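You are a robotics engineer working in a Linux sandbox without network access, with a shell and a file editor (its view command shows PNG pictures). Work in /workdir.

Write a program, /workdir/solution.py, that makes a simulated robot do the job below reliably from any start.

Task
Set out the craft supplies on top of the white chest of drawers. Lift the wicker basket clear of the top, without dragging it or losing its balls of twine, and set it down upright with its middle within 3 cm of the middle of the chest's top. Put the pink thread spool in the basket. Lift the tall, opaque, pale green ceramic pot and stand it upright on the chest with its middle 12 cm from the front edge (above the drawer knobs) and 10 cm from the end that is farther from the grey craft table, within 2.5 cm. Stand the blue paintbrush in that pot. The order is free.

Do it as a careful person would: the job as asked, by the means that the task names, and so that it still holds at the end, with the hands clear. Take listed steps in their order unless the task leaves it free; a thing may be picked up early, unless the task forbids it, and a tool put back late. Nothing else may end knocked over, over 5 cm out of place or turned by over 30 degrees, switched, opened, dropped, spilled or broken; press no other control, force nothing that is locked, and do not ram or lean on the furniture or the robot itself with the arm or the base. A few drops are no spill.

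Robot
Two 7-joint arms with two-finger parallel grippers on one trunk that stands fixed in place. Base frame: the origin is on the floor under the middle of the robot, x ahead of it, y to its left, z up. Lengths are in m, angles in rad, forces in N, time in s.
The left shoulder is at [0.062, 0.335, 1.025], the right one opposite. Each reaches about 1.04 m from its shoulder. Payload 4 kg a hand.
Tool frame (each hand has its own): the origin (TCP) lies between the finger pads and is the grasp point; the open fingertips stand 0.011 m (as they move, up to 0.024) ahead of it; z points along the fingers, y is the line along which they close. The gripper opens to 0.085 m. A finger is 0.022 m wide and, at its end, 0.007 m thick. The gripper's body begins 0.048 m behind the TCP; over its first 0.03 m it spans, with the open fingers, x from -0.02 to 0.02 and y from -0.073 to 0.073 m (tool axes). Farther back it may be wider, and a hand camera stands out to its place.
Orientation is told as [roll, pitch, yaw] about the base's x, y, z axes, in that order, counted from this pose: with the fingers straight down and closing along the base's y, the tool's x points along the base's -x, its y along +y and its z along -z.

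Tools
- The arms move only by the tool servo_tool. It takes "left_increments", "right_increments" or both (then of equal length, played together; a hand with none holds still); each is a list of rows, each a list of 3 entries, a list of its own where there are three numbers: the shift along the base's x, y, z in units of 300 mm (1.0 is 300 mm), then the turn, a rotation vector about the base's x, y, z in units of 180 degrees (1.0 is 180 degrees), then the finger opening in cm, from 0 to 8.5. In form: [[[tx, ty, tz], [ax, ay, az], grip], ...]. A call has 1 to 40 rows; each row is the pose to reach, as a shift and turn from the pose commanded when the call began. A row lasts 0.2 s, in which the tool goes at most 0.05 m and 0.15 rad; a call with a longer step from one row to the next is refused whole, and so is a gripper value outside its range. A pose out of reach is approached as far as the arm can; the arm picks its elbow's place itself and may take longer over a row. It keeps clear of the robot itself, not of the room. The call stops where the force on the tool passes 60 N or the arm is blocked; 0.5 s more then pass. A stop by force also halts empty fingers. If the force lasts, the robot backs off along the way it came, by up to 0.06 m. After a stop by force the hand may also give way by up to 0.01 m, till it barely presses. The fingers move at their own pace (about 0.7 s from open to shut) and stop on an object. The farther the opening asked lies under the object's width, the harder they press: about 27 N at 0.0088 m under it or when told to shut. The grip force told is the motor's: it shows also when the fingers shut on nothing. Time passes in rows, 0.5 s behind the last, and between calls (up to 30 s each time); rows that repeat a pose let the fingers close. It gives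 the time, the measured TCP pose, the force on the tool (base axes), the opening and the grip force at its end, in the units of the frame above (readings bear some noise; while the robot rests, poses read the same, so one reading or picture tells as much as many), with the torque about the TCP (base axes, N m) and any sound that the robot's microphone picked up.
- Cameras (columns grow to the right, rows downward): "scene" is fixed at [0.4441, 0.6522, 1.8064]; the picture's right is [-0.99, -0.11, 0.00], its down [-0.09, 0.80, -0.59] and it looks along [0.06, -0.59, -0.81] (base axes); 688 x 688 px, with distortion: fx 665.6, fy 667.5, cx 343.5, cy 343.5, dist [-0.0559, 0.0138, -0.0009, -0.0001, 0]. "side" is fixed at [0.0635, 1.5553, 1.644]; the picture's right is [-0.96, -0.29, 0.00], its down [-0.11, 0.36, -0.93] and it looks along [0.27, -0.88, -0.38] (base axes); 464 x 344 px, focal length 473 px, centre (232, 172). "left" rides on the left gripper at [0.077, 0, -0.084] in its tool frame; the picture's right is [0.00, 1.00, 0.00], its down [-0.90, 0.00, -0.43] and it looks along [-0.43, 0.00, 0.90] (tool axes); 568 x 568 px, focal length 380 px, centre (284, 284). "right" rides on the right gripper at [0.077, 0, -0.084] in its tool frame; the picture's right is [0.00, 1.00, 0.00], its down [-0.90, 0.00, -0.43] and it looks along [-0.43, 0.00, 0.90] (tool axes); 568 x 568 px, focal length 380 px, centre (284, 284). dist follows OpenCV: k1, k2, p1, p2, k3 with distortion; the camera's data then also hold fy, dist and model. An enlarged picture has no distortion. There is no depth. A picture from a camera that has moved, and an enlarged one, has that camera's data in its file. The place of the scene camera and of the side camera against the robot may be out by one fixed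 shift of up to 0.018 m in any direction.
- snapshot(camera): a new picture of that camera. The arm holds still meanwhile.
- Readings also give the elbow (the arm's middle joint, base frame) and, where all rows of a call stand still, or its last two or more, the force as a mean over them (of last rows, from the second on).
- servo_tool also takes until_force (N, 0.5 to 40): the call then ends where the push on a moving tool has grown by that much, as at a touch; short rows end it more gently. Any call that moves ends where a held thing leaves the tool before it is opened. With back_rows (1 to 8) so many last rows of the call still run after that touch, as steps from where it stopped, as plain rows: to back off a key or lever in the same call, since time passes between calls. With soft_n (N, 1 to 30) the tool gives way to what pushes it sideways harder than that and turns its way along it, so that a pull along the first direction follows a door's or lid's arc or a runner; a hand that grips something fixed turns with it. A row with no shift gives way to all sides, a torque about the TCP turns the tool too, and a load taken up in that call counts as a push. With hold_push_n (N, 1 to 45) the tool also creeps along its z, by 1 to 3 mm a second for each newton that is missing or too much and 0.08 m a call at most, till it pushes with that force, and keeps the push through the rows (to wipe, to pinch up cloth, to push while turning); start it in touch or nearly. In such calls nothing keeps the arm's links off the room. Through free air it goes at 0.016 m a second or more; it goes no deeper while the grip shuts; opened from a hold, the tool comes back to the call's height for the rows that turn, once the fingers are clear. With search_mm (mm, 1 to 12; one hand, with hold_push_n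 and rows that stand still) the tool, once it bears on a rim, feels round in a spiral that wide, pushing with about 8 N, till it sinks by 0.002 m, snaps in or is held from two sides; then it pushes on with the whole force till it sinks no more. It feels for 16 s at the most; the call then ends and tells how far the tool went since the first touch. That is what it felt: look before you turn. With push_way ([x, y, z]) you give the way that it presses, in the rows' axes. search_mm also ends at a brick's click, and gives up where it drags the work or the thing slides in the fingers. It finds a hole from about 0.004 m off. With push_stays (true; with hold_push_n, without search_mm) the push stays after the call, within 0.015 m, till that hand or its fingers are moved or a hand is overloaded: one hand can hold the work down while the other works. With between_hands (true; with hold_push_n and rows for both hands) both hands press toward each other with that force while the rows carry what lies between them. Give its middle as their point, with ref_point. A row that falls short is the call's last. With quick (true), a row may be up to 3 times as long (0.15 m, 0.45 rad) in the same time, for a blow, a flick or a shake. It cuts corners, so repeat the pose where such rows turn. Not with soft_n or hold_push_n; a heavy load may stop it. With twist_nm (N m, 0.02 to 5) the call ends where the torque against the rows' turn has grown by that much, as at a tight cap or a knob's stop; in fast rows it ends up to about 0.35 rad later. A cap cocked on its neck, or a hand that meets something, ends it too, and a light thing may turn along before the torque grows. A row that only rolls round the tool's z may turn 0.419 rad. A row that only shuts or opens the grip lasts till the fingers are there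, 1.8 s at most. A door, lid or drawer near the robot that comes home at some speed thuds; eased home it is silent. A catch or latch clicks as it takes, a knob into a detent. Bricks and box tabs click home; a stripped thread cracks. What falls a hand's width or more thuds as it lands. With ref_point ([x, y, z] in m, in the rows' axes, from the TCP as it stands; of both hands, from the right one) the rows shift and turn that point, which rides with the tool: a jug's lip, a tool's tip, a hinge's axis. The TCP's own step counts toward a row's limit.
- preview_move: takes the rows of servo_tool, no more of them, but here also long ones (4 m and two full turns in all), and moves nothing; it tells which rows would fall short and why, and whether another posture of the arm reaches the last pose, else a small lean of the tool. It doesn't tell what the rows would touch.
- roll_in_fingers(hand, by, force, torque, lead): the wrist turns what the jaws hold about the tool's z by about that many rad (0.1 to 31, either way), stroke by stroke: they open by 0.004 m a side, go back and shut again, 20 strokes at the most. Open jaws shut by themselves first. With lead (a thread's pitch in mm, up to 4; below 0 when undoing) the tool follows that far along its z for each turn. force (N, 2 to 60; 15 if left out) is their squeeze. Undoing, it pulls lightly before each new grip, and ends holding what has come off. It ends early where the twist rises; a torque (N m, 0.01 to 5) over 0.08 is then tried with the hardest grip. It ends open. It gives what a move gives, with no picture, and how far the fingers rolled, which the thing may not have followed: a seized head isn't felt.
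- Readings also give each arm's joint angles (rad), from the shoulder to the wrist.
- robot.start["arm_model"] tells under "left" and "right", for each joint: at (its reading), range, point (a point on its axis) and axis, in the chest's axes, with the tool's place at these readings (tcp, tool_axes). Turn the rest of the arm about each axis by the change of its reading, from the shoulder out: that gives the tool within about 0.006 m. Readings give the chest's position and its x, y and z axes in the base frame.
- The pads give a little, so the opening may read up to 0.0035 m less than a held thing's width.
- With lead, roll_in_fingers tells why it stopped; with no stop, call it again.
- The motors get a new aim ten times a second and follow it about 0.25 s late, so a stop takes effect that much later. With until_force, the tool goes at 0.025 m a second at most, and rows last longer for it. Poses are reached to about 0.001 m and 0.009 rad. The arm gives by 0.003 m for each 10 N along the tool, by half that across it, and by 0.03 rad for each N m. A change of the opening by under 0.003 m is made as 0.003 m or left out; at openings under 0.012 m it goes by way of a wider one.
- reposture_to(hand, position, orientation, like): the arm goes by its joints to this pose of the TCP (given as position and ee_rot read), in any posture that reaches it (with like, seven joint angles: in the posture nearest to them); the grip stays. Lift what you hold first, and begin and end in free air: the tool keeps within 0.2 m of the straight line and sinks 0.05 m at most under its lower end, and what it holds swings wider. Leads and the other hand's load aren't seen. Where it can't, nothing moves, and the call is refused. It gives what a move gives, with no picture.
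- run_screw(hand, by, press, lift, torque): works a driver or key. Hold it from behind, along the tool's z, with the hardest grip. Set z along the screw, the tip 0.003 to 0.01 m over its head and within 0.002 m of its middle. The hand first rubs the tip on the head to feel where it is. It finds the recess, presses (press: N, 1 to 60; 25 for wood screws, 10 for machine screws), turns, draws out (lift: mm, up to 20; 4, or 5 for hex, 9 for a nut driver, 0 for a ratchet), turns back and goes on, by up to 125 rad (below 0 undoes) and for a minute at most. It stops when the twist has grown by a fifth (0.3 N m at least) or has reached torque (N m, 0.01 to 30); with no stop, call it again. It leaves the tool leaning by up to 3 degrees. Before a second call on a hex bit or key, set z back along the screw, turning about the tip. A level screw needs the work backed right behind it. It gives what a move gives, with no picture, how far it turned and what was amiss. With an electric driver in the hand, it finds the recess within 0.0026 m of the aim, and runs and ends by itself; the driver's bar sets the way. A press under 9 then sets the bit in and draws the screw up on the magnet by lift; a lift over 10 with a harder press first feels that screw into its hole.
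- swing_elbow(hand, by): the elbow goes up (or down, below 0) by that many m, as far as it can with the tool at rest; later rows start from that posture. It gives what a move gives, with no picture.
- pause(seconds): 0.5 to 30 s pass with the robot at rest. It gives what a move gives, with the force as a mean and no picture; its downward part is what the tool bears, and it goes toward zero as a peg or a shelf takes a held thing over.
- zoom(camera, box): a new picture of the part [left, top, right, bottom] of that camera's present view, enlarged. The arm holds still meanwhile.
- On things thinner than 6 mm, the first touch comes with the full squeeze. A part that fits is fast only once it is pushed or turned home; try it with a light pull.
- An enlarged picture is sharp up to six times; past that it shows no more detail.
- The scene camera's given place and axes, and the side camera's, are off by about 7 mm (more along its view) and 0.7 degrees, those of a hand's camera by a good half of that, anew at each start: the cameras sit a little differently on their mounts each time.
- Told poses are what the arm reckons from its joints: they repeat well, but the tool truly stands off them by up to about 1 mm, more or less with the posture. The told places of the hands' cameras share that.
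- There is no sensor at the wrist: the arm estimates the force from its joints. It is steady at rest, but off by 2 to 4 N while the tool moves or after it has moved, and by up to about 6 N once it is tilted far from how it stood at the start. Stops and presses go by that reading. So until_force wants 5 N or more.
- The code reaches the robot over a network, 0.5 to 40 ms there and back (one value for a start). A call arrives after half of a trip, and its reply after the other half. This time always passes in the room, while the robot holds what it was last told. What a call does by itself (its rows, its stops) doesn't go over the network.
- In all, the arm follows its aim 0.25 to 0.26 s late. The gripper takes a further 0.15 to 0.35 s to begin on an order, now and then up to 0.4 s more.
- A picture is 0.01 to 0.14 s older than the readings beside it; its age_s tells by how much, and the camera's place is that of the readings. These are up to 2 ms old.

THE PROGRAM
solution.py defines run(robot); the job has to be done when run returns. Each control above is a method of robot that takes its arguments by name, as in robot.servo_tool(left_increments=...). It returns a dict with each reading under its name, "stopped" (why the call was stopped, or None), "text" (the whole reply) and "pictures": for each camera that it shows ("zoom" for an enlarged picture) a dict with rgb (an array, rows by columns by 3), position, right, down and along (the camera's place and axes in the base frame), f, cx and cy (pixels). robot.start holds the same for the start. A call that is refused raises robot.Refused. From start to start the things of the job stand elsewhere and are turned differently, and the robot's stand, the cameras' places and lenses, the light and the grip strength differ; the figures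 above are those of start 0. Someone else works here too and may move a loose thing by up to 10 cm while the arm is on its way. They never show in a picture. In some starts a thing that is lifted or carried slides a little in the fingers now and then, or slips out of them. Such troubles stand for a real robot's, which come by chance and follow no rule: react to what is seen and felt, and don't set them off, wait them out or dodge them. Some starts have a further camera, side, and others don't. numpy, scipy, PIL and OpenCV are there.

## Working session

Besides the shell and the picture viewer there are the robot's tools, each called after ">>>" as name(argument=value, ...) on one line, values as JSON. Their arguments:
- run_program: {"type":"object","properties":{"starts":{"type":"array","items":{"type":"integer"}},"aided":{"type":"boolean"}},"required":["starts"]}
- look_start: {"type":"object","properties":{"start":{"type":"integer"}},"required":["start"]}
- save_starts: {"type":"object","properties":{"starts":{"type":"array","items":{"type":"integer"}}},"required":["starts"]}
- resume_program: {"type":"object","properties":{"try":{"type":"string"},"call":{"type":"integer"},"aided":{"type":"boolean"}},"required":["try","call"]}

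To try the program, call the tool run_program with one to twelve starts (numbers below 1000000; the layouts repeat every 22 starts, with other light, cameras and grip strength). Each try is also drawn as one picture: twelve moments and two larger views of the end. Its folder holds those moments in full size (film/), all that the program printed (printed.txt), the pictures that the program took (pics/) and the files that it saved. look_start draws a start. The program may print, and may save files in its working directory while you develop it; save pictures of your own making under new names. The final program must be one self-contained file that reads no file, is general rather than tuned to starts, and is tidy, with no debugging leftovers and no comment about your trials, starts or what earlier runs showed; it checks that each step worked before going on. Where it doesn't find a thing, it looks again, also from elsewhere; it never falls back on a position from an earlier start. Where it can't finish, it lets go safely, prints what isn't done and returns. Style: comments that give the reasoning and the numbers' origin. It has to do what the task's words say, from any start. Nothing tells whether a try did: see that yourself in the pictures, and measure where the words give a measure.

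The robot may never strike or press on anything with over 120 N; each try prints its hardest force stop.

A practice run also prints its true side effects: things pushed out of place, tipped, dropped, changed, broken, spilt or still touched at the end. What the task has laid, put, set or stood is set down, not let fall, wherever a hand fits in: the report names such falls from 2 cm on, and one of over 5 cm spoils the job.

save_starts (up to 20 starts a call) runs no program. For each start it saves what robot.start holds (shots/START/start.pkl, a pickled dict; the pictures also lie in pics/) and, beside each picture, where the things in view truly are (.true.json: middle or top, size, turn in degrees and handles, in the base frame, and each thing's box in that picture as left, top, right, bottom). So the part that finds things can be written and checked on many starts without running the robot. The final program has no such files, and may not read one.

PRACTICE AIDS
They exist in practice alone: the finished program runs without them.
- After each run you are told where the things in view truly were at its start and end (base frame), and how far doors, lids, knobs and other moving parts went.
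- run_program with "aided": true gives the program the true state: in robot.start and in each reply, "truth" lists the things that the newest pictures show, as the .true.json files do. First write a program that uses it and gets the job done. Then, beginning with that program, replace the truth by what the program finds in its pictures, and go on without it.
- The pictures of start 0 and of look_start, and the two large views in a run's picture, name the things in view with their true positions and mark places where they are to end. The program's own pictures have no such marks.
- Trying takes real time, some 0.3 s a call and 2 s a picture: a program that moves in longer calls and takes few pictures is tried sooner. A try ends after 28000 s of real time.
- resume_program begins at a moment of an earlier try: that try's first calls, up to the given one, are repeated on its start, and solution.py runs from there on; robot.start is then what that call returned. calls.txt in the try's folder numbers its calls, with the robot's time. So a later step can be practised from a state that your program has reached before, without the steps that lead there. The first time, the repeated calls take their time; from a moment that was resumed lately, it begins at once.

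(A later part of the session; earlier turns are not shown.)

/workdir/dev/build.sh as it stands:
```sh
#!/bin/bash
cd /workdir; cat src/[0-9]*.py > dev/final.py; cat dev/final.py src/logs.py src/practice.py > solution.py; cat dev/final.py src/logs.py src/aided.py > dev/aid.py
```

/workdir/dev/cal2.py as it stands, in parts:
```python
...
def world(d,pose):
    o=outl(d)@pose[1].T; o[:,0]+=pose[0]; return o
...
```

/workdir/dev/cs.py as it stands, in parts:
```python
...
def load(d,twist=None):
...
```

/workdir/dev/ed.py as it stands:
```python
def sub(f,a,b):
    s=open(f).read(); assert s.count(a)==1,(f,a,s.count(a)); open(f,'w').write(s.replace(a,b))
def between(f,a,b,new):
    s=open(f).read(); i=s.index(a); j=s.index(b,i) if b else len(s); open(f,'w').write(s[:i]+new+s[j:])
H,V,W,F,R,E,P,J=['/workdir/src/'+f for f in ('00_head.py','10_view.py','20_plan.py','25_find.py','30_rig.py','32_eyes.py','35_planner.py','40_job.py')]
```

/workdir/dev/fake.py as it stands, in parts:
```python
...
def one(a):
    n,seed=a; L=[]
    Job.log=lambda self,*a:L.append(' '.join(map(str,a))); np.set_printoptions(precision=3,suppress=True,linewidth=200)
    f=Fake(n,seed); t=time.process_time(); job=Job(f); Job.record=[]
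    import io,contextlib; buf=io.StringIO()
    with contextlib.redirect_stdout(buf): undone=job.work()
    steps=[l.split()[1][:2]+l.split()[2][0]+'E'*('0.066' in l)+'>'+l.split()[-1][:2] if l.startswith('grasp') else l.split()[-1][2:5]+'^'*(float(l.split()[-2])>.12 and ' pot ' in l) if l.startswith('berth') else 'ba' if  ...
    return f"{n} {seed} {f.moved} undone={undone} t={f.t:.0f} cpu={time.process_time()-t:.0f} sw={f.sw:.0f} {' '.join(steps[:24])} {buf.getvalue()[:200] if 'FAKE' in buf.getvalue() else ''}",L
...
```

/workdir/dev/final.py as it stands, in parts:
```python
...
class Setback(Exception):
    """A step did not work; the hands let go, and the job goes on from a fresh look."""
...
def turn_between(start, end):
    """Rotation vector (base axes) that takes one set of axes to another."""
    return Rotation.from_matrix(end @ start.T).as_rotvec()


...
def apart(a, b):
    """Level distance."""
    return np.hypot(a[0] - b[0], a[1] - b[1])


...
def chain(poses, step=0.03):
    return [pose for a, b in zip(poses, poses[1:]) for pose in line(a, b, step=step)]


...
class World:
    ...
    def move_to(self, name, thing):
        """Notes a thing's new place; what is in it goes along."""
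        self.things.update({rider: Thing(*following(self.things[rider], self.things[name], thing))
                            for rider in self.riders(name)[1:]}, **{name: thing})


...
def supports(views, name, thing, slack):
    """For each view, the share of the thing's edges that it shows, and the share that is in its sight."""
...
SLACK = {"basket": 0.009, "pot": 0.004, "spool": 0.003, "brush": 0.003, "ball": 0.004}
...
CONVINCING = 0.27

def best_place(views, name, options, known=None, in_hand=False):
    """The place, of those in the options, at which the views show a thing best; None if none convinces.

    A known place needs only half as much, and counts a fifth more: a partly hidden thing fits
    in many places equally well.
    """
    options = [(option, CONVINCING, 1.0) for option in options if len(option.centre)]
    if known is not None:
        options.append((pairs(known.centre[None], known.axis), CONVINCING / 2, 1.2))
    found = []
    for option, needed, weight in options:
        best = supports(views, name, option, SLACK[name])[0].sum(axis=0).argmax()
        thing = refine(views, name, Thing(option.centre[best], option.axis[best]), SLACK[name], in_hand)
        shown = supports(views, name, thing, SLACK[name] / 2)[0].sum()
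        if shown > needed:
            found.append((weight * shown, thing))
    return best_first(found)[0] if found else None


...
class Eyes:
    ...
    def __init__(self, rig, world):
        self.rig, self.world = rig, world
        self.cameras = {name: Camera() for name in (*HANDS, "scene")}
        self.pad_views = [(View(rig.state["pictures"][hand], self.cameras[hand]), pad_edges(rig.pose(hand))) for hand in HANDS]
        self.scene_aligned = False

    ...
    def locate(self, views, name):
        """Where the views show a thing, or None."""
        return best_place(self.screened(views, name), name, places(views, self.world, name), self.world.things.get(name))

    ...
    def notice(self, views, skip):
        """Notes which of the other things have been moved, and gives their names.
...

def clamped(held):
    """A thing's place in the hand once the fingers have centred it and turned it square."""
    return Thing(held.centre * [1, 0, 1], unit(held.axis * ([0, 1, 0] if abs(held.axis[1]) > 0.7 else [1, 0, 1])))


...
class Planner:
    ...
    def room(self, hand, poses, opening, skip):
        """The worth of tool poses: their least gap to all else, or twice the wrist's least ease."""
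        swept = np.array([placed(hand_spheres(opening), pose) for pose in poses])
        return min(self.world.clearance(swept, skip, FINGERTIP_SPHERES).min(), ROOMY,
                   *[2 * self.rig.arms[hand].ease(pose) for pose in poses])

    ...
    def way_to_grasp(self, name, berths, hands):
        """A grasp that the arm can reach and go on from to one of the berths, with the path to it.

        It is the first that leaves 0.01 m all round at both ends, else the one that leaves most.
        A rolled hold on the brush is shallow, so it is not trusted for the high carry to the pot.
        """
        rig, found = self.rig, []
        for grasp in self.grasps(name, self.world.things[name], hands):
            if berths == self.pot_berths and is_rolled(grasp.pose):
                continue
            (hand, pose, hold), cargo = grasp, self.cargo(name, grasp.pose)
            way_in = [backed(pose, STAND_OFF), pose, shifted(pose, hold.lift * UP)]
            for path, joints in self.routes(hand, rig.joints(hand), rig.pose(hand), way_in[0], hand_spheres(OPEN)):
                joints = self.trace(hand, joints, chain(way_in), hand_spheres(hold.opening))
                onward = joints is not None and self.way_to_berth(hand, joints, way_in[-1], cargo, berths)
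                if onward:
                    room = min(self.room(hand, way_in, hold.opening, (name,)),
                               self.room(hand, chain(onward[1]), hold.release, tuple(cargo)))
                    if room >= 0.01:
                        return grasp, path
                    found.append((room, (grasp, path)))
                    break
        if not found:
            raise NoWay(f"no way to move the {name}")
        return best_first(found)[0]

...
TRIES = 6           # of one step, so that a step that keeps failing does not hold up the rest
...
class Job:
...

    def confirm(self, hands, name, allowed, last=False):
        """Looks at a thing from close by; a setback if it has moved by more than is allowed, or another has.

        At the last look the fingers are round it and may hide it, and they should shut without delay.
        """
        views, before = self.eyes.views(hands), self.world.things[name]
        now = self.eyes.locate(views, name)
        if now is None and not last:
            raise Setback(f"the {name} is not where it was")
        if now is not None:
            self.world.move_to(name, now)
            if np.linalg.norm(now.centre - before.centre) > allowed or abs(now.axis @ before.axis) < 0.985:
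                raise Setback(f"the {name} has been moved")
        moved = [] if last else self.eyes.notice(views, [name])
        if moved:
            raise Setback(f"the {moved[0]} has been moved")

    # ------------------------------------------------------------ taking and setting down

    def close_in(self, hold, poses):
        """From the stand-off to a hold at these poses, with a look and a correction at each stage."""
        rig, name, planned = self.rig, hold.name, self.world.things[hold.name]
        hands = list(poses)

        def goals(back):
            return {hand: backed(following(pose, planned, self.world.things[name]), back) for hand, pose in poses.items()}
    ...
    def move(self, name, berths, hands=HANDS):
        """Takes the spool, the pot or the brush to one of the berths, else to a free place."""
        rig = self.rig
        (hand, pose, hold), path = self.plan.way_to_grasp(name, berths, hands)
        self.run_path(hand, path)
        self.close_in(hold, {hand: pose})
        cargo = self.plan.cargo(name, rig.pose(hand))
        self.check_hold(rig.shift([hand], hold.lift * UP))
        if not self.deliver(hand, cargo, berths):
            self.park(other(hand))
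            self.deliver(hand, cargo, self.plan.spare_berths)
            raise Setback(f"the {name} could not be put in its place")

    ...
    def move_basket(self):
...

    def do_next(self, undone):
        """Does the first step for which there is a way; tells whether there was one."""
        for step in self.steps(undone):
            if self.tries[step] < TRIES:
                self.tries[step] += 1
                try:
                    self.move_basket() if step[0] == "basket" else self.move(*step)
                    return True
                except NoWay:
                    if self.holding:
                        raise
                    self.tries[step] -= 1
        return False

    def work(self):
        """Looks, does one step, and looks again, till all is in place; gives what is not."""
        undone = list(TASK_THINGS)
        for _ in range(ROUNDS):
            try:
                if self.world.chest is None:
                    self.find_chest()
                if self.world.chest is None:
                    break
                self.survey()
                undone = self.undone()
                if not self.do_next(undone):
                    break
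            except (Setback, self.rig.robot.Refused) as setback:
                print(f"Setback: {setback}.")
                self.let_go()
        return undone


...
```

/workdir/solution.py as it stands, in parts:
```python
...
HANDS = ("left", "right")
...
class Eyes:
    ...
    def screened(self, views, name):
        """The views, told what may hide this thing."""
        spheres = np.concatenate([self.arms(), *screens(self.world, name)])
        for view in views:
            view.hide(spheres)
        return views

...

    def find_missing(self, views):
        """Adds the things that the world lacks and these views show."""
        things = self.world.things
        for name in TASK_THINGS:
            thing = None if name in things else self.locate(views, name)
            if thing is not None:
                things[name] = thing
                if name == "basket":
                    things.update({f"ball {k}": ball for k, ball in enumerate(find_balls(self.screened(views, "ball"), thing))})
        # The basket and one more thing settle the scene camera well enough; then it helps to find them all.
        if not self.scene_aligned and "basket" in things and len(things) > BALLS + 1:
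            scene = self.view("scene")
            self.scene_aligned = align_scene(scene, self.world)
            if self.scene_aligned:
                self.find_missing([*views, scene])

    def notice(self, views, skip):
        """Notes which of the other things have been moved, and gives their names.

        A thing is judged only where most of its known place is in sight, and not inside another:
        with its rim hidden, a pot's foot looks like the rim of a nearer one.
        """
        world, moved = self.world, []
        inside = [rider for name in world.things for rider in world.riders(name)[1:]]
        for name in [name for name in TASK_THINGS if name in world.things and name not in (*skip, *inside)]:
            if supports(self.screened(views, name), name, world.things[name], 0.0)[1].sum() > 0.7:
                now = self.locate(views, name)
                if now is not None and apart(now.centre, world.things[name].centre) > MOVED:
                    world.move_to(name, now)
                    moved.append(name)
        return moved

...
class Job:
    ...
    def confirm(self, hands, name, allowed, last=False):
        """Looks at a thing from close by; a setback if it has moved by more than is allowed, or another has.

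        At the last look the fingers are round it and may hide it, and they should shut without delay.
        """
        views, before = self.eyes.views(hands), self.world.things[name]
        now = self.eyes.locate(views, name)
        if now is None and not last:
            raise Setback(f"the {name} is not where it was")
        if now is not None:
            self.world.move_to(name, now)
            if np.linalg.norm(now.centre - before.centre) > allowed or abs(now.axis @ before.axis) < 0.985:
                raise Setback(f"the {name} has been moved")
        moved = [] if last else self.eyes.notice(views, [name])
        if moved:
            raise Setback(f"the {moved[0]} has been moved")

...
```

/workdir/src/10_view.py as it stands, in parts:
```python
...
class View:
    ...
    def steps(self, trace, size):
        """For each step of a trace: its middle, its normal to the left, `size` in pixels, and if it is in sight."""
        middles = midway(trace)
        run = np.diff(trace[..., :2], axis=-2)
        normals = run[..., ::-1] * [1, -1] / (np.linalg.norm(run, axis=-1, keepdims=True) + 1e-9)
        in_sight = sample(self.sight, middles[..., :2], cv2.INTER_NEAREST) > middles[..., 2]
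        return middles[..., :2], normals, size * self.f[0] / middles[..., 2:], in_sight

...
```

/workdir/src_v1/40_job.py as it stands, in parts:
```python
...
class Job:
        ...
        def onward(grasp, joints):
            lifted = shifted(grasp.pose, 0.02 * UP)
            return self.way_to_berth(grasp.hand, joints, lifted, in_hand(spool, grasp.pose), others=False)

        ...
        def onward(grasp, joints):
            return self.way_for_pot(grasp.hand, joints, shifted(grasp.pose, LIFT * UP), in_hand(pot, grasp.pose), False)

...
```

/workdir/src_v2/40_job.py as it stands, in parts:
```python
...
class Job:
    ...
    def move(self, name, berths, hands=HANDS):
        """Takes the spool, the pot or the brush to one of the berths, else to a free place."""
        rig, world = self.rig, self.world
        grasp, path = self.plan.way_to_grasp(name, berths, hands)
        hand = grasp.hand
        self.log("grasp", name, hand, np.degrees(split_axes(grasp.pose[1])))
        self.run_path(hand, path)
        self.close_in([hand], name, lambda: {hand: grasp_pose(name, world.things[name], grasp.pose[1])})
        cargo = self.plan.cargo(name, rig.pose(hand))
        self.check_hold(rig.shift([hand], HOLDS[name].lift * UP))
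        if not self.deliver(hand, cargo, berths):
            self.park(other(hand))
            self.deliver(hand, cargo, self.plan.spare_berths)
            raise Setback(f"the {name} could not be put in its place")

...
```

```bash
cd /workdir; python3 - <<'E'
import sys; sys.path.insert(0,'dev')
from ed import *
between(J,'''    def confirm(self''','''    # ------------------------------------------------------------ taking''','''    def confirm(self, hands, name, allowed, last=False):
        """Looks at a thing from close by; a setback if it has moved by more than is allowed, or another has.

        At the last look the fingers are round it and may hide it, so only a clear sight of it
        counts; and they should shut without delay, so the other things are left out.
        """
        views, before = self.eyes.views(hands), self.world.things[name]
        now = self.eyes.locate(views, name)
        if last and (now is None or evidence(views, name, now) < 2 * CONVINCING):
            return
        if now is None:
            raise Setback(f"the {name} is not where it was")
        self.world.move_to(name, now)
        if np.linalg.norm(now.centre - before.centre) > allowed or abs(now.axis @ before.axis) < 0.985:
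            raise Setback(f"the {name} has been moved")
        moved = [] if last else self.eyes.notice(views, [name])
        if moved:
            raise Setback(f"the {moved[0]} has been moved")

''')
sub(F,'''def best_place(views''','''def evidence(views, name, thing):
    return supports(views, name, thing, SLACK[name] / 2)[0].sum()


def best_place(views''')
sub(F,'''        shown = supports(views, name, thing, SLACK[name] / 2)[0].sum()
        if shown > needed:''','''        shown = evidence(views, name, thing)
        if shown > needed:''')
# grasps that were tried count less
sub(P,'''        self.rig, self.world = rig, world

    def is_clear''','''        self.rig, self.world = rig, world
        self.tried = []         # the grasps that the hands have gone for

    def is_clear''')
sub(P,'''        It is the first that leaves 0.01 m all round at both ends, else the one that leaves most.
''','''        It is the first that leaves 0.01 m all round at both ends, else the one that leaves most.
        Each earlier try of a grasp counts as 0.004 m less, so one that keeps failing gives way.
''')
sub(P,'''                               self.room(hand, chain(onward[1]), hold.release, tuple(cargo)))
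''','''                               self.room(hand, chain(onward[1]), hold.release, tuple(cargo)))
                    room -= 0.004 * sum(alike(grasp, earlier) for earlier in self.tried)
''')
sub(P,'''def clamped(held):''','''def alike(a, b):
    """Whether two grasps differ by no more than two looks at the same thing do."""
    return a.hand == b.hand and apart(a.pose[0], b.pose[0]) < 0.01 and np.linalg.norm(turn_between(a.pose[1], b.pose[1])) < 0.1


def clamped(held):''')
sub(J,'''        (hand, pose, hold), path = self.plan.way_to_grasp(name, berths, hands)
''','''        grasp, path = self.plan.way_to_grasp(name, berths, hands)
        self.plan.tried.append(grasp)
        hand, pose, hold = grasp
''')
between(J,'''    def do_next(self''','''    def work(self''','''    def do_next(self, undone):
        """Does the first step for which there is a way; tells whether there was one.

        Tries are counted anew each time a thing has got to its place, as that may have made room.
        """
        for step in self.steps(undone):
            stage = step, len(undone)
            if self.tries[stage] < TRIES:
                self.tries[stage] += 1
                try:
                    self.move_basket() if step[0] == "basket" else self.move(*step)
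                    return True
                except NoWay:
                    if self.holding:
                        raise
                    self.tries[stage] -= 1
        return False

''')
E
bash dev/build.sh; (time python3 dev/fake.py "range(22)" "[0]") 2>&1 | tail -30
```

```text
0 0 None undone=[] t=162 cpu=3 sw=25 spl>ba 011 011 pol>go 020 020 brr>po 016 016 ba 
1 0 None undone=[] t=201 cpu=10 sw=36 spl>ba 005 005 brr>sp 020 020 pol>go 020 020 brr>po 014 014 ba 
2 0 None undone=[] t=166 cpu=4 sw=30 spl>ba 011 011 pol>go 020 020 brr>po 016 016 ba 
3 0 None undone=[] t=152 cpu=7 sw=16 spl>ba 009 009 pol>go 020 020 brr>po 015 015 ba 
4 0 None undone=[] t=160 cpu=7 sw=22 spl>ba 005 005 pol>go 020 020 brr>po 016 016 ba 
5 0 None undone=[] t=155 cpu=6 sw=18 spl>ba 007 007 pol>go 020 020 brr>po 015 015 ba 
6 0 None undone=[] t=152 cpu=2 sw=21 spl>ba 012 012 pol>go 020 020 brr>po 016 016 ba 
7 0 None undone=[] t=165 cpu=6 sw=38 spl>ba 003 003 pol>go 020 020 brr>po 016 016 ba 
8 0 None undone=[] t=155 cpu=6 sw=20 spl>ba 007 007 pol>go 020 020 brr>po 012 012 ba 
9 0 None undone=[] t=157 cpu=6 sw=24 spl>ba 005 005 pol>go 020 020 brr>po 020 020 ba 
10 0 None undone=[] t=166 cpu=7 sw=23 spl>ba 009 009 pol>go 020 020 brr>po 014 014 ba 
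11 0 None undone=[] t=155 cpu=3 sw=17 spl>ba 011 011 pol>go 020 020 brr>po 015 015 ba 
12 0 None undone=[] t=165 cpu=7 sw=25 spl>ba 009 009 pol>go 020 020 brr>po 014 014 ba 
13 0 None undone=[] t=191 cpu=11 sw=34 spl>ba 007 007 brr>sp 020 020 pol>go 020 020 brr>po 015 015 ba 
14 0 None undone=[] t=163 cpu=19 sw=16 spl>ba 013 013 pol>go 020 020 brr>po 012 012 ba 
15 0 None undone=[] t=157 cpu=7 sw=38 spl>ba 005 005 pol>go 020 020 brr>po 016 016 ba 
16 0 None undone=[] t=154 cpu=5 sw=32 spl>ba 003 003 pol>go 020 020 brr>po 020 020 ba 
17 0 None undone=[] t=156 cpu=6 sw=35 spl>ba 007 007 pol>go 020 020 brr>po 015 015 ba 
18 0 None undone=[] t=190 cpu=9 sw=33 spl>ba 007 007 brr>sp 020 020 pol>go 020 020 brr>po 015 015 ba 
19 0 None undone=[] t=155 cpu=6 sw=20 spl>ba 009 009 pol>go 020 020 brr>po 015 015 ba 
20 0 None undone=[] t=157 cpu=5 sw=32 spl>ba 003 003 pol>go 020 020 brr>po 016 016 ba 
21 0 None undone=[] t=167 cpu=4 sw=45 spl>ba 013 013 pol>go 020 020 brr>po 016 016 ba 

real	1m14.800s
user	2m25.674s
sys	0m0.466s
```

>>> run_program(starts=[96,100,101,102,103,104,105,106,107,108,109,110])

```text
start 96: the program ran to its end; ended at 277 s after 150 calls; force stops 0; side effects: none; picture: runs/026_start96/film.png
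truly, at the start (base frame, m): wicker basket middle [0.79, 0.171, 0.925], turned -90.0 degrees; chest of drawers top top [0.71, 0.0, 0.86], turned -90.0 degrees; thread spool middle [0.55, 0.082, 0.881], turned 82.0 degrees; brush pot middle [0.566, 0.313, 0.915], turned -127.0 degrees; art brush middle [0.553, -0.205, 0.865], turned -18.0 degrees
truly, at the end (base frame, m): wicker basket middle [0.711, -0.001, 0.925], turned -90.0 degrees; chest of drawers top top [0.71, 0.0, 0.86], turned -90.0 degrees; thread spool middle [0.776, 0.118, 0.889], turned 143.0 degrees; brush pot middle [0.606, -0.3, 0.915], turned -174.0 degrees; art brush middle [0.618, -0.319, 0.964], turned -59.0 degrees
truly, parts that move: top chest drawer slides from 0 (shut) to 343 (open) mm: 0 at the start, 0 to 0 on the way, 0 at the end; second chest drawer slides from 0 (shut) to 343 (open) mm: 0 at the start, 0 to 0 on the way, 0 at the end; wide daylight lamp switch turns from -14 (shut) to 14 (open) degrees: 14 at the start, 14 to 14 on the way, 14 at the end
Setback: the right hand has no hold on the brush.

start 100: the program ran to its end; ended at 246 s after 131 calls; force stops 0; side effects: none; picture: runs/026_start100/film.png
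truly, at the start (base frame, m): wicker basket middle [0.79, 0.272, 0.925], turned -90.0 degrees; chest of drawers top top [0.71, 0.0, 0.86], turned -90.0 degrees; thread spool middle [0.519, 0.238, 0.881], turned 98.0 degrees; brush pot middle [0.614, 0.346, 0.915], turned 89.0 degrees; art brush middle [0.573, -0.191, 0.865], turned 162.0 degrees
truly, at the end (base frame, m): wicker basket middle [0.711, -0.003, 0.925], turned -90.0 degrees; chest of drawers top top [0.71, 0.0, 0.86], turned -90.0 degrees; thread spool middle [0.77, 0.108, 0.889], turned 143.0 degrees; brush pot middle [0.607, -0.3, 0.915], turned 44.0 degrees; art brush middle [0.619, -0.32, 0.963], turned -58.0 degrees
truly, parts that move: top chest drawer slides from 0 (shut) to 343 (open) mm: 0 at the start, 0 to 0 on the way, 0 at the end; second chest drawer slides from 0 (shut) to 343 (open) mm: 0 at the start, 0 to 0 on the way, 0 at the end; wide daylight lamp switch turns from -14 (shut) to 14 (open) degrees: 14 at the start, 14 to 14 on the way, 14 at the end

start 101: the program ran to its end; ended at 297 s after 155 calls; force stops 0; side effects: none; picture: runs/026_start101/film.png
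truly, at the start (base frame, m): wicker basket middle [0.79, 0.164, 0.925], turned -90.0 degrees; chest of drawers top top [0.71, 0.0, 0.86], turned -90.0 degrees; thread spool middle [0.553, 0.028, 0.881], turned -143.0 degrees; brush pot middle [0.562, 0.358, 0.915], turned 162.0 degrees; art brush middle [0.613, -0.2, 0.865], turned -21.0 degrees; ball of twine middle [0.75, 0.264, 0.903], turned -90.0 degrees
truly, at the end (base frame, m): wicker basket middle [0.712, -0.002, 0.925], turned -90.0 degrees; chest of drawers top top [0.71, 0.0, 0.86], turned -90.0 degrees; thread spool middle [0.779, 0.116, 0.889], turned -98.0 degrees; brush pot middle [0.606, -0.3, 0.915], turned 132.0 degrees; art brush middle [0.629, -0.3, 0.963], turned -1.0 degrees
truly, parts that move: top chest drawer slides from 0 (shut) to 343 (open) mm: 0 at the start, 0 to 0 on the way, 0 at the end; second chest drawer slides from 0 (shut) to 343 (open) mm: 0 at the start, 0 to 0 on the way, 0 at the end; wide daylight lamp switch turns from -14 (shut) to 14 (open) degrees: 14 at the start, 14 to 14 on the way, 14 at the end

start 102: the program ran to its end; ended at 250 s after 142 calls; force stops 0; side effects: none; picture: runs/026_start102/film.png
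truly, at the start (base frame, m): wicker basket middle [0.74, 0.243, 0.925], turned -90.0 degrees; chest of drawers top top [0.66, 0.0, 0.86], turned -90.0 degrees; thread spool middle [0.452, 0.095, 0.881], turned -126.0 degrees; brush pot middle [0.54, 0.323, 0.915], turned 44.0 degrees; art brush middle [0.694, -0.146, 0.865], turned 87.0 degrees; ball of twine middle [0.7, 0.183, 0.903], turned -10.0 degrees; ball of twine middle [0.7, 0.343, 0.903], turned -90.0 degrees
truly, at the end (base frame, m): wicker basket middle [0.659, -0.001, 0.925], turned -90.0 degrees; chest of drawers top top [0.66, 0.0, 0.86], turned -90.0 degrees; thread spool middle [0.716, 0.106, 0.889], turned -82.0 degrees; brush pot middle [0.554, -0.301, 0.915], turned -1.0 degrees; art brush middle [0.575, -0.311, 0.963], turned -30.0 degrees
truly, parts that move: top chest drawer slides from 0 (shut) to 343 (open) mm: 0 at the start, 0 to 0 on the way, 0 at the end; second chest drawer slides from 0 (shut) to 343 (open) mm: 0 at the start, 0 to 0 on the way, 0 at the end; wide daylight lamp switch turns from -14 (shut) to 14 (open) degrees: 14 at the start, 14 to 14 on the way, 14 at the end
Setback: the spool has been moved.

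start 103: the program ran to its end; ended at 234 s after 130 calls; force stops 0; side effects: none; picture: runs/026_start103/film.png
truly, at the start (base frame, m): wicker basket middle [0.84, 0.261, 0.925], turned -90.0 degrees; chest of drawers top top [0.76, 0.0, 0.86], turned -90.0 degrees; thread spool middle [0.605, 0.077, 0.881], turned 103.0 degrees; brush pot middle [0.605, 0.248, 0.915], turned 7.0 degrees; art brush middle [0.599, -0.131, 0.865], turned -69.0 degrees
truly, at the end (base frame, m): wicker basket middle [0.76, -0.001, 0.925], turned -90.0 degrees; chest of drawers top top [0.76, 0.0, 0.86], turned -90.0 degrees; thread spool middle [0.727, 0.014, 0.889], turned 57.0 degrees; brush pot middle [0.657, -0.3, 0.915], turned -39.0 degrees; art brush middle [0.667, -0.321, 0.963], turned -62.0 degrees
truly, parts that move: top chest drawer slides from 0 (shut) to 343 (open) mm: 0 at the start, 0 to 0 on the way, 0 at the end; second chest drawer slides from 0 (shut) to 343 (open) mm: 0 at the start, 0 to 0 on the way, 0 at the end; wide daylight lamp switch turns from -14 (shut) to 14 (open) degrees: 14 at the start, 14 to 14 on the way, 14 at the end

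start 104: the program ran to its end; ended at 229 s after 130 calls; force stops 0; side effects: none; picture: runs/026_start104/film.png
truly, at the start (base frame, m): wicker basket middle [0.84, 0.163, 0.925], turned -90.0 degrees; chest of drawers top top [0.76, 0.0, 0.86], turned -90.0 degrees; thread spool middle [0.566, 0.313, 0.881], turned 72.0 degrees; brush pot middle [0.637, 0.339, 0.915], turned -4.0 degrees; art brush middle [0.623, -0.186, 0.865], turned -30.0 degrees
truly, at the end (base frame, m): wicker basket middle [0.761, 0.002, 0.925], turned -90.0 degrees; thread spool middle [0.738, 0.018, 0.889], turned 42.0 degrees; brush pot middle [0.657, -0.297, 0.915], turned -49.0 degrees; art brush middle [0.678, -0.308, 0.964], turned -33.0 degrees
truly, parts that move: top chest drawer slides from 0 (shut) to 343 (open) mm: 0 at the start, 0 to 0 on the way, 0 at the end; second chest drawer slides from 0 (shut) to 343 (open) mm: 0 at the start, 0 to 0 on the way, 0 at the end; wide daylight lamp switch turns from -14 (shut) to 14 (open) degrees: 14 at the start, 14 to 14 on the way, 14 at the end

start 105: the program ran to its end; ended at 267 s after 146 calls; force stops 0; side effects: none; picture: runs/026_start105/film.png
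truly, at the start (base frame, m): wicker basket middle [0.79, 0.161, 0.925], turned -90.0 degrees; chest of drawers top top [0.71, 0.0, 0.86], turned -90.0 degrees; thread spool middle [0.499, 0.006, 0.881], turned 114.0 degrees; brush pot middle [0.541, 0.351, 0.915], turned 107.0 degrees; art brush middle [0.53, -0.155, 0.865], turned 59.0 degrees
truly, at the end (base frame, m): wicker basket middle [0.71, -0.001, 0.925], turned -90.0 degrees; chest of drawers top top [0.71, 0.0, 0.86], turned -90.0 degrees; thread spool middle [0.776, 0.116, 0.889], turned 160.0 degrees; brush pot middle [0.604, -0.3, 0.915], turned 77.0 degrees; art brush middle [0.623, -0.312, 0.963], turned -31.0 degrees
truly, parts that move: top chest drawer slides from 0 (shut) to 343 (open) mm: 0 at the start, 0 to 0 on the way, 0 at the end; second chest drawer slides from 0 (shut) to 343 (open) mm: 0 at the start, 0 to 0 on the way, 0 at the end; wide daylight lamp switch turns from -14 (shut) to 14 (open) degrees: 14 at the start, 14 to 14 on the way, 14 at the end
Setback: the brush has been moved.

start 106: the program ran to its end; ended at 259 s after 142 calls; force stops 0; side effects: none; picture: runs/026_start106/film.png
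truly, at the start (base frame, m): wicker basket middle [0.79, 0.175, 0.925], turned -90.0 degrees; chest of drawers top top [0.71, 0.0, 0.86], turned -90.0 degrees; thread spool middle [0.544, 0.098, 0.881], turned 2.0 degrees; brush pot middle [0.599, 0.252, 0.915], turned -112.0 degrees; art brush middle [0.574, -0.211, 0.865], turned 0.0 degrees
truly, at the end (base frame, m): wicker basket middle [0.71, 0.001, 0.925], turned -90.0 degrees; chest of drawers top top [0.71, 0.0, 0.86], turned -90.0 degrees; thread spool middle [0.779, 0.116, 0.889], turned 46.0 degrees; brush pot middle [0.605, -0.3, 0.915], turned -142.0 degrees; art brush middle [0.625, -0.311, 0.964], turned -30.0 degrees
truly, parts that move: top chest drawer slides from 0 (shut) to 343 (open) mm: 0 at the start, 0 to 0 on the way, 0 at the end; second chest drawer slides from 0 (shut) to 343 (open) mm: 0 at the start, 0 to 0 on the way, 0 at the end; wide daylight lamp switch turns from -14 (shut) to 14 (open) degrees: 14 at the start, 14 to 14 on the way, 14 at the end
Setback: the brush has been moved.

start 107: the program ran to its end; ended at 274 s after 149 calls; force stops 0; side effects: none; picture: runs/026_start107/film.png
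truly, at the start (base frame, m): wicker basket middle [0.79, 0.236, 0.925], turned -90.0 degrees; chest of drawers top top [0.71, 0.0, 0.86], turned -90.0 degrees; thread spool middle [0.499, -0.023, 0.881], turned 156.0 degrees; brush pot middle [0.594, 0.307, 0.915], turned 43.0 degrees; art brush middle [0.565, -0.146, 0.865], turned -6.0 degrees
truly, at the end (base frame, m): wicker basket middle [0.71, 0.0, 0.925], turned -90.0 degrees; chest of drawers top top [0.71, 0.0, 0.86], turned -90.0 degrees; thread spool middle [0.761, 0.114, 0.889], turned -112.0 degrees; brush pot middle [0.607, -0.299, 0.915], turned 1.0 degrees; art brush middle [0.627, -0.31, 0.963], turned -30.0 degrees
truly, parts that move: top chest drawer slides from 0 (shut) to 343 (open) mm: 0 at the start, 0 to 0 on the way, 0 at the end; second chest drawer slides from 0 (shut) to 343 (open) mm: 0 at the start, 0 to 0 on the way, 0 at the end; wide daylight lamp switch turns from -14 (shut) to 14 (open) degrees: 14 at the start, 14 to 14 on the way, 14 at the end
Setback: the left hand has no hold on the spool.

start 108: the program ran to its end; ended at 237 s after 131 calls; force stops 0; side effects: none; picture: runs/026_start108/film.png
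truly, at the start (base frame, m): wicker basket middle [0.84, 0.157, 0.925], turned -90.0 degrees; chest of drawers top top [0.76, 0.0, 0.86], turned -90.0 degrees; thread spool middle [0.601, 0.066, 0.881], turned -165.0 degrees; brush pot middle [0.636, 0.243, 0.915], turned 81.0 degrees; art brush middle [0.573, -0.183, 0.865], turned -96.0 degrees
truly, at the end (base frame, m): wicker basket middle [0.761, -0.003, 0.925], turned -90.0 degrees; chest of drawers top top [0.76, 0.0, 0.86], turned -90.0 degrees; thread spool middle [0.796, 0.106, 0.889], turned -150.0 degrees; brush pot middle [0.658, -0.301, 0.915], turned 32.0 degrees; art brush middle [0.671, -0.32, 0.964], turned -61.0 degrees
truly, parts that move: top chest drawer slides from 0 (shut) to 343 (open) mm: 0 at the start, 0 to 0 on the way, 0 at the end; second chest drawer slides from 0 (shut) to 343 (open) mm: 0 at the start, 0 to 0 on the way, 0 at the end; wide daylight lamp switch turns from -14 (shut) to 14 (open) degrees: 14 at the start, 14 to 14 on the way, 14 at the end

start 109: the program ran to its end; ended at 325 s after 173 calls; force stops 0; side effects: none; picture: runs/026_start109/film.png
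truly, at the start (base frame, m): wicker basket middle [0.74, 0.169, 0.925], turned -90.0 degrees; chest of drawers top top [0.66, 0.0, 0.86], turned -90.0 degrees; thread spool middle [0.553, 0.345, 0.881], turned 95.0 degrees; brush pot middle [0.498, 0.269, 0.915], turned 1.0 degrees; art brush middle [0.621, -0.169, 0.865], turned -173.0 degrees
truly, at the end (base frame, m): wicker basket middle [0.661, 0.0, 0.925], turned -90.0 degrees; chest of drawers top top [0.66, 0.0, 0.86], turned -90.0 degrees; thread spool middle [0.715, 0.109, 0.889], turned -144.0 degrees; brush pot middle [0.555, -0.299, 0.915], turned -45.0 degrees; art brush middle [0.557, -0.322, 0.964], turned -86.0 degrees
truly, parts that move: wide daylight lamp switch turns from -14 (shut) to 14 (open) degrees: 14 at the start, 14 to 14 on the way, 14 at the end; top chest drawer slides from 0 (shut) to 343 (open) mm: 0 at the start, 0 to 0 on the way, 0 at the end; second chest drawer slides from 0 (shut) to 343 (open) mm: 0 at the start, 0 to 0 on the way, 0 at the end
Setback: the right hand has no hold on the brush.
Setback: the right hand has no hold on the brush.

start 110: the program ran to its end; ended at 236 s after 131 calls; force stops 0; side effects: none; picture: runs/026_start110/film.png
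truly, at the start (base frame, m): wicker basket middle [0.74, 0.16, 0.925], turned -90.0 degrees; chest of drawers top top [0.66, 0.0, 0.86], turned -90.0 degrees; thread spool middle [0.451, 0.062, 0.881], turned -105.0 degrees; brush pot middle [0.505, 0.273, 0.915], turned 48.0 degrees; art brush middle [0.562, -0.113, 0.865], turned -176.0 degrees; ball of twine middle [0.7, 0.26, 0.903], turned -90.0 degrees
truly, at the end (base frame, m): wicker basket middle [0.66, -0.001, 0.925], turned -91.0 degrees; chest of drawers top top [0.66, 0.0, 0.86], turned -90.0 degrees; thread spool middle [0.722, 0.11, 0.889], turned -60.0 degrees; brush pot middle [0.556, -0.3, 0.915], turned 3.0 degrees; art brush middle [0.57, -0.318, 0.964], turned -60.0 degrees
truly, parts that move: top chest drawer slides from 0 (shut) to 343 (open) mm: 0 at the start, 0 to 0 on the way, 0 at the end; second chest drawer slides from 0 (shut) to 343 (open) mm: 0 at the start, 0 to 0 on the way, 0 at the end; wide daylight lamp switch turns from -14 (shut) to 14 (open) degrees: 14 at the start, 14 to 14 on the way, 14 at the end
```

```bash
cd /workdir; for s in 105 106 109; do echo == $s; grep "brush\|SETB" runs/026_start$s/log.txt | cut -c1-150 | tail -22; done; sed -n 35,50p runs/025_start96/calls.txt | cut -c1-200; cat dev/exp_mess.py | head -50
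```

```text
== 105
   see#13 brush [ 0.5294 -0.1584  0.865 ] [0.54 0.84 0.  ] 0.00/0.00 0.63/1.00 0.8s
   see#15 brush [ 0.5305 -0.1567  0.865 ] [0.53 0.85 0.  ] 0.64/0.96 0.40/1.00 0.63/1.00 0.9s
   see#18 brush [ 0.5294 -0.1585  0.865 ] [0.53 0.85 0.  ] 0.00/0.00 0.63/1.00 0.8s
   see#20 brush [ 0.5303 -0.1571  0.865 ] [0.54 0.84 0.  ] 0.00/0.00 0.62/1.00 0.7s
   see#30 brush [ 0.5289 -0.1592  0.865 ] [0.54 0.84 0.  ] 0.00/0.00 0.54/1.00 0.9s
   see#33 brush [ 0.5309 -0.1564  0.865 ] [0.53 0.85 0.  ] 0.67/0.96 0.43/1.00 0.62/1.00 0.7s
[131.4] grasp brush right [-12.6859   8.0043  57.7496] 0.024 pot_berths
   see#36 brush [ 0.53   -0.1546  0.865 ] [0.52 0.85 0.  ] 0.90/1.00 0.48/1.00 0.7s
   see#38 brush [ 0.5294 -0.1549  0.865 ] [0.52 0.85 0.  ] 0.93/1.00 0.45/1.00 0.7s
   see#40 brush [ 0.5933 -0.1525  0.865 ] [0.62 0.78 0.  ] 0.40/0.48 0.20/0.54 0.4s
[149.1] SETBACK the brush has been moved None
   see#42 brush [ 0.5951 -0.1549  0.865 ] [0.62 0.79 0.  ] 0.62/1.00 0.43/1.00 0.62/1.00 0.7s
[159.2] grasp brush right [ 0.     -0.     51.8058] 0.024 pot_berths
   see#45 brush [ 0.5941 -0.1521  0.865 ] [0.61 0.8  0.  ] 0.88/1.00 0.40/1.00 0.8s
   see#47 brush [ 0.5937 -0.1524  0.865 ] [0.61 0.79 0.  ] 0.92/1.00 0.40/1.00 0.8s
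   see#49 brush [ 0.5934 -0.1526  0.865 ] [0.61 0.79 0.  ] 0.83/0.96 0.17/0.74 0.6s
[179.8] grip brush [(0.0092, array([ 0.6136, -0.1265,  0.8847]))]
[181.1] berth brush [-0.0953 -0.3045  0.1526] [-45.1672 -59.8617 -35.2464] 31 top 0.288 0.020
   see#51 held brush [ 0.63   -0.3166  1.1109] [ 0.2  -0.11  0.97] 0.46/0.67 0.65/0.91 0.08/0.13 0.4s
[193.1] berth brush [-0.0935 -0.3067  0.152 ] [-44.2888 -58.1917 -35.3833] 3 top 0.287 0.020
   see#54 brush [ 0.6229 -0.313   0.9678] [ 0.43 -0.25  0.86] 0.00/0.00 0.40/0.76 0.40/0.67 0.6s
   see#66 brush [ 0.6235 -0.3135  0.9683] [ 0.43 -0.25  0.86] 0.00/0.00 0.39/0.76 0.38/0.63 0.7s
== 106
   see#7 brush [ 0.5751 -0.2115  0.865 ] [ 1.   -0.04  0.  ] 0.00/0.00 0.63/1.00 0.8s
   see#9 brush [ 0.575  -0.2115  0.865 ] [ 1.   -0.04  0.  ] 0.00/0.00 0.63/1.00 0.9s
   see#15 brush [ 0.5757 -0.2118  0.865 ] [ 1.   -0.03  0.  ] 0.63/1.00 0.55/1.00 0.58/1.00 1.3s
[84.3] grasp brush right [ 0.3783 14.9952 -1.445 ] 0.024 spare_berths
   see#18 brush [ 0.5736 -0.2122  0.865 ] [ 1.   -0.01  0.  ] 0.91/1.00 0.54/1.00 0.9s
   see#20 brush [ 0.6025 -0.1723  0.865 ] [1.   0.07 0.  ] 0.64/0.70 0.41/1.00 0.7s
[100.0] SETBACK the brush has been moved None
   see#22 brush [ 0.607  -0.1695  0.865 ] [1.   0.06 0.  ] 0.61/1.00 0.52/1.00 0.56/1.00 1.1s
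   see#25 brush [ 0.6062 -0.1694  0.865 ] [1.   0.05 0.  ] 0.00/0.00 0.60/1.00 0.6s
   see#27 brush [ 0.6056 -0.1695  0.865 ] [1.   0.05 0.  ] 0.00/0.00 0.61/1.00 0.6s
   see#37 brush [ 0.6052 -0.1693  0.865 ] [1.   0.04 0.  ] 0.00/0.00 0.57/1.00 0.5s
   see#40 brush [ 0.6068 -0.1696  0.865 ] [1.   0.07 0.  ] 0.60/1.00 0.53/1.00 0.56/1.00 0.8s
[154.4] grasp brush right [ 0.     -0.      3.7766] 0.024 pot_berths
   see#43 brush [ 0.6047 -0.1697  0.865 ] [1.   0.08 0.  ] 0.91/1.00 0.51/1.00 0.7s
   see#45 brush [ 0.6044 -0.1697  0.865 ] [1.   0.08 0.  ] 0.95/1.00 0.48/1.00 0.8s
   see#47 brush [ 0.6038 -0.17    0.865 ] [1.   0.08 0.  ] 0.80/0.87 0.34/0.85 0.8s
[175.5] grip brush [(0.0093, array([ 0.6369, -0.167 ,  0.8853]))]
[176.8] berth brush [-0.0955 -0.3028  0.153 ] [-45.2903 -60.0509 -35.2662] 23 top 0.288 0.020
   see#49 held brush [ 0.6306 -0.3145  1.1127] [ 0.2  -0.12  0.97] 0.40/0.57 0.65/0.85 0.33/0.65 0.4s
[186.6] berth brush [-0.0932 -0.3036  0.1513] [-44.1605 -58.558  -34.9302] 3 top 0.288 0.020
   see#52 brush [ 0.6233 -0.3113  0.9678] [ 0.42 -0.25  0.87] 0.00/0.00 0.53/0.72 0.38/0.67 0.5s
   see#64 brush [ 0.6235 -0.3111  0.9678] [ 0.42 -0.25  0.87] 0.00/0.00 0.55/0.72 0.39/0.63 0.5s
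== 109
   see#40 brush [ 0.6226 -0.1678  0.865 ] [-0.99 -0.13  0.  ] 0.57/1.00 0.40/0.89 0.6s
[149.2] grip brush [(0.0092, array([ 0.5955, -0.1713,  0.8866]))]
[150.5] SETBACK the right hand has no hold on the brush stopped in row 4 (right hand): the held thing left the tool; the commanded pose 
   see#42 brush [ 0.6205 -0.1689  0.865 ] [-0.99 -0.12  0.  ] 0.56/1.00 0.48/1.00 0.70/1.00 0.8s
[167.7] grasp brush right [   1.7996  -14.8917 -173.1094] 0.024 pot_berths
   see#45 brush [ 0.6197 -0.1663  0.865 ] [-0.99 -0.12  0.  ] 0.84/1.00 0.49/1.00 0.7s
   see#47 brush [ 0.6204 -0.1666  0.865 ] [-0.99 -0.12  0.  ] 0.75/1.00 0.52/1.00 0.9s
   see#49 brush [ 0.6212 -0.1665  0.865 ] [-0.99 -0.12  0.  ] 0.58/1.00 0.40/0.85 0.5s
[191.5] grip brush [(0.0092, array([ 0.5944, -0.1694,  0.8864]))]
[192.8] berth brush [-0.1    -0.3049  0.1473] [-52.3015 -29.3808 -60.5459] 58 top 0.282 0.018
[194.4] SETBACK the right hand has no hold on the brush stopped in row 5 (right hand): the held thing left the tool; the commanded pose 
   see#51 brush [ 0.6217 -0.1712  0.865 ] [-0.99 -0.12  0.  ] 0.59/1.00 0.48/1.00 0.72/1.00 1.1s
[210.7] grasp brush right [   3.7415  -29.7658 -172.8356] 0.024 pot_berths
   see#54 brush [ 0.6228 -0.1686  0.865 ] [-0.99 -0.12  0.  ] 0.68/1.00 0.52/1.00 0.9s
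   see#56 brush [ 0.6233 -0.1688  0.865 ] [-0.99 -0.12  0.  ] 0.63/1.00 0.50/1.00 0.9s
   see#58 brush [ 0.6247 -0.1692  0.865 ] [-0.99 -0.12  0.  ] 0.39/1.00 0.36/0.76 0.6s
[235.0] grip brush [(0.0092, array([ 0.5921, -0.1724,  0.8862]))]
[236.4] berth brush [-0.1102 -0.3084  0.1525] [-42.2042 -18.3148 -73.4293] 58 top 0.287 0.019
   see#60 held brush [ 0.5554 -0.3311  1.1186] [-0.03 -0.2   0.98] 0.29/0.46 0.58/0.98 0.24/0.35 0.3s
[253.8] berth brush [-0.1079 -0.3094  0.1457] [-39.1596 -15.8213 -74.5162] 3 top 0.288 0.012
   see#63 brush [ 0.5564 -0.3195  0.9674] [ 0.04 -0.5   0.86] 0.00/0.00 0.40/0.65 0.46/0.70 0.5s
   see#75 brush [ 0.5565 -0.3195  0.9674] [ 0.04 -0.5   0.86] 0.00/0.00 0.42/0.65 0.46/0.65 0.4s
35 82.6 s servo_tool
36 82.6 s snapshot
37 82.6 s snapshot
38 88.0 s servo_tool
39 88.0 s snapshot
40 88.1 s snapshot
41 93.8 s servo_tool
42 93.8 s snapshot
43 93.9 s snapshot
44 99.0 s servo_tool
45 101.0 s servo_tool
46 103.0 s reposture_to
47 103.1 s snapshot
48 103.1 s snapshot
49 103.2 s snapshot
50 110.7 s servo_tool


def run(robot):
    job = Job(robot); rig, world, plan = job.rig, job.world, job.plan
    rng = np.random.default_rng(int(abs(robot.start["left_position"][1]) * 1e5 + robot.start["pictures"]["left"]["rgb"].sum()))
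    def tipping(hand, start, hold, held):
        out = []
        for _ in range(300):
            b = world.things["basket"]
            place = to_base(b, [rng.uniform(-.19, -.145), rng.uniform(-.3, .08), 0.030])
            axis = np.cos(0.9) * UP - np.sin(0.9) * heading(rng.uniform(-1.6, 1.6))
            for pose in poses_for(held, Thing(place, axis), 12):
                if pose[1][2, 2] < -0.25 and pose[1][2, 0] > 0 and plan.room(hand, [pose], 0.05, ("spool",)) > 0.01 and world.clearance(thing_spheres("spool", Thing(place, axis)), ("spool",), None) > 0.02:
                    out.append(Berth(shifted(pose, 0.02 * UP), pose, shifted(pose, 0.08 * UP)))
                    break
            if len(out) > 5: break
        return out
    def anywhere(hand, start, hold, held):
        out = []
        for _ in range(300):
            t = Thing(to_base(world.chest, [rng.uniform(-.17, .06), rng.uniform(-.33, 0), 0.005]), heading(rng.uniform(0, 6.3)))
            sp = thing_spheres("brush", t)
            if world.over_top(sp[3:-3, :3]).all() and world.clearance(sp, ("brush",), None) > 0.03:
                pose = best_first([(plan.room(hand, [p], 0.03, ("brush",)) * 3 - p[1][2, 2], p) for p in poses_for(held, t, 72)])[0]
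                out.append(Berth(shifted(pose, 0.03 * UP), pose, backed(pose, 0.07)))
            if len(out) > 5: break
        return out
    job.look_ahead = lambda *a: None
    for name, berths, hands in (("spool", tipping, HANDS), ("brush", anywhere, ("right",))):
        for attempt in range(2):
            try:
                job.survey(); job.move(name, berths, hands); break
            except Setback as e:
                job.log("mess SETBACK", e); job.let_go()
    del job.look_ahead
    print("not done:", job.work())
```

```bash
cd /workdir; python3 - <<'E'
import sys; sys.path.insert(0,'dev')
from ed import *
sub(J,'''        At the last look the fingers are round it and may hide it, so only a clear sight of it
        counts; and they should shut without delay, so the other things are left out.
''','''        At the last look the fingers are round it and may hide it, and they should shut without delay.
''')
sub(J,'evidence(views, name, now) < 2 * CONVINCING):','self.eyes.in_doubt(views, name, now)):')
sub(F,'''def best_place(views''','''def exposure(views, name, thing):
    return supports(views, name, thing, 0.0)[1].sum()


def best_place(views''')
sub(E,"if supports(self.screened(views, name), name, world.things[name], 0.0)[1].sum() > 0.7:","if exposure(self.screened(views, name), name, world.things[name]) > 0.7:")
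sub(E,'''    def find_missing(self''','''    def in_doubt(self, views, name, now):
        """Whether a thing shows only faintly, and the views add up to less than one sight of its known place."""
        return evidence(views, name, now) < 2 * CONVINCING and exposure(views, name, self.world.things[name]) < 1

    def find_missing(self''')
E
bash dev/build.sh; sed -n 20,34p runs/025_start96/calls.txt
cat > dev/resume_tail.py <<'E'

# ---- practice only: resumed tries get the start's arm model and pad pictures from the record
_run = run
def run(robot):
    import json
    d = "/workdir/runs/" + RESUMED
    st = pickle.load(open(d + "/record2.pkl", "rb"))[0]
    def pic(f):
        p = json.load(open(f[:-3] + "json")); p["rgb"] = cv2.imread(f)[..., ::-1].copy(); return p
    now = robot.start
    class R:
        start = dict(st, pictures={h: pic(f"{d}/pics/000_{h}.png") for h in HANDS})
        def __getattr__(self, k): return getattr(robot, k)
    job = Job(R())
    job.rig.state = robot.pause(seconds=0.5)
    print("undone", job.work())
E
echo 'RESUMED = "025_start96"' >> solution.py; cat dev/resume_tail.py >> solution.py
```

```text
20 46.1 s snapshot
21 46.2 s snapshot
22 51.8 s servo_tool
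23 51.8 s snapshot
24 51.8 s snapshot
25 53.9 s servo_tool
26 55.0 s servo_tool
27 59.5 s servo_tool
28 61.2 s servo_tool
29 65.9 s servo_tool
30 67.6 s servo_tool
31 73.4 s reposture_to
32 73.4 s snapshot
33 73.5 s snapshot
34 73.5 s snapshot
```

>>> resume_program(try="025_start96", call=31)

```text
start 96: the program ran to its end; ended at 292 s after 129 calls; force stops 0; side effects: none; picture: runs/027_start96/film.png
truly, at the start (base frame, m): wicker basket middle [0.79, 0.171, 0.925], turned -90.0 degrees; chest of drawers top top [0.71, 0.0, 0.86], turned -90.0 degrees; thread spool middle [0.55, 0.082, 0.881], turned 82.0 degrees; brush pot middle [0.566, 0.313, 0.915], turned -127.0 degrees; art brush middle [0.553, -0.205, 0.865], turned -18.0 degrees
truly, at the end (base frame, m): wicker basket middle [0.711, -0.001, 0.925], turned -90.0 degrees; chest of drawers top top [0.71, 0.0, 0.86], turned -90.0 degrees; thread spool middle [0.673, 0.025, 0.882], turned -45.0 degrees; brush pot middle [0.605, -0.299, 0.915], turned -173.0 degrees; art brush middle [0.617, -0.319, 0.964], turned -58.0 degrees
truly, parts that move: top chest drawer slides from 0 (shut) to 343 (open) mm: 0 at the start, 0 to 0 on the way, 0 at the end; second chest drawer slides from 0 (shut) to 343 (open) mm: 0 at the start, 0 to 0 on the way, 0 at the end; wide daylight lamp switch turns from -14 (shut) to 14 (open) degrees: 14 at the start, 14 to 14 on the way, 14 at the end
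undone []
```

```bash
cd /workdir; bash dev/build.sh; grep "spool\|SETB" runs/027_start96/log.txt | cut -c1-170 | head -14
```

```text
   see#4 spool [0.6276 0.2225 0.874 ] [0.91 0.42 0.  ] 0.50/1.00 0.45/1.00 0.2s
[86.8] grasp spool left [ 0.51   -5.9783  4.8763] 0.055 basket_berths
   see#7 spool [0.6276 0.2221 0.874 ] [0.91 0.41 0.  ] 0.48/0.76 0.43/0.68 0.4s
   see#9 spool [0.6255 0.221  0.874 ] [0.94 0.35 0.  ] 0.24/0.29 0.31/0.71 0.2s
   see#11 spool [0.6306 0.2296 0.874 ] [0.45 0.89 0.  ] 0.00/0.00 0.31/0.61 0.2s
[107.6] grip spool [(0.0168, array([0.6243, 0.2207, 0.891 ]))]
[108.7] berth spool [0.0384 0.1947 0.039 ] [ 4.5857 -4.5705 45.0948] 18 top 0.178 0.005
[113.0] berth spool [0.0384 0.1947 0.039 ] [ 4.5857 -4.5705 45.0948] 3 top 0.178 0.005
   see#15 spool [0.7518 0.1962 0.882 ] [0.65 0.76 0.  ] 0.50/0.92 0.42/0.97 0.36/1.00 0.5s
   see#33 spool [0.7518 0.1966 0.882 ] [0.65 0.76 0.  ] 0.49/0.92 0.44/1.00 0.35/1.00 0.5s
   see#45 spool [0.7517 0.1966 0.882 ] [0.66 0.75 0.  ] 0.50/0.92 0.40/0.95 0.34/1.00 0.4s
   see#57 spool [0.673  0.0252 0.882 ] [0.69 0.72 0.  ] 0.53/1.00 0.43/1.00 0.16/1.00 0.5s
```

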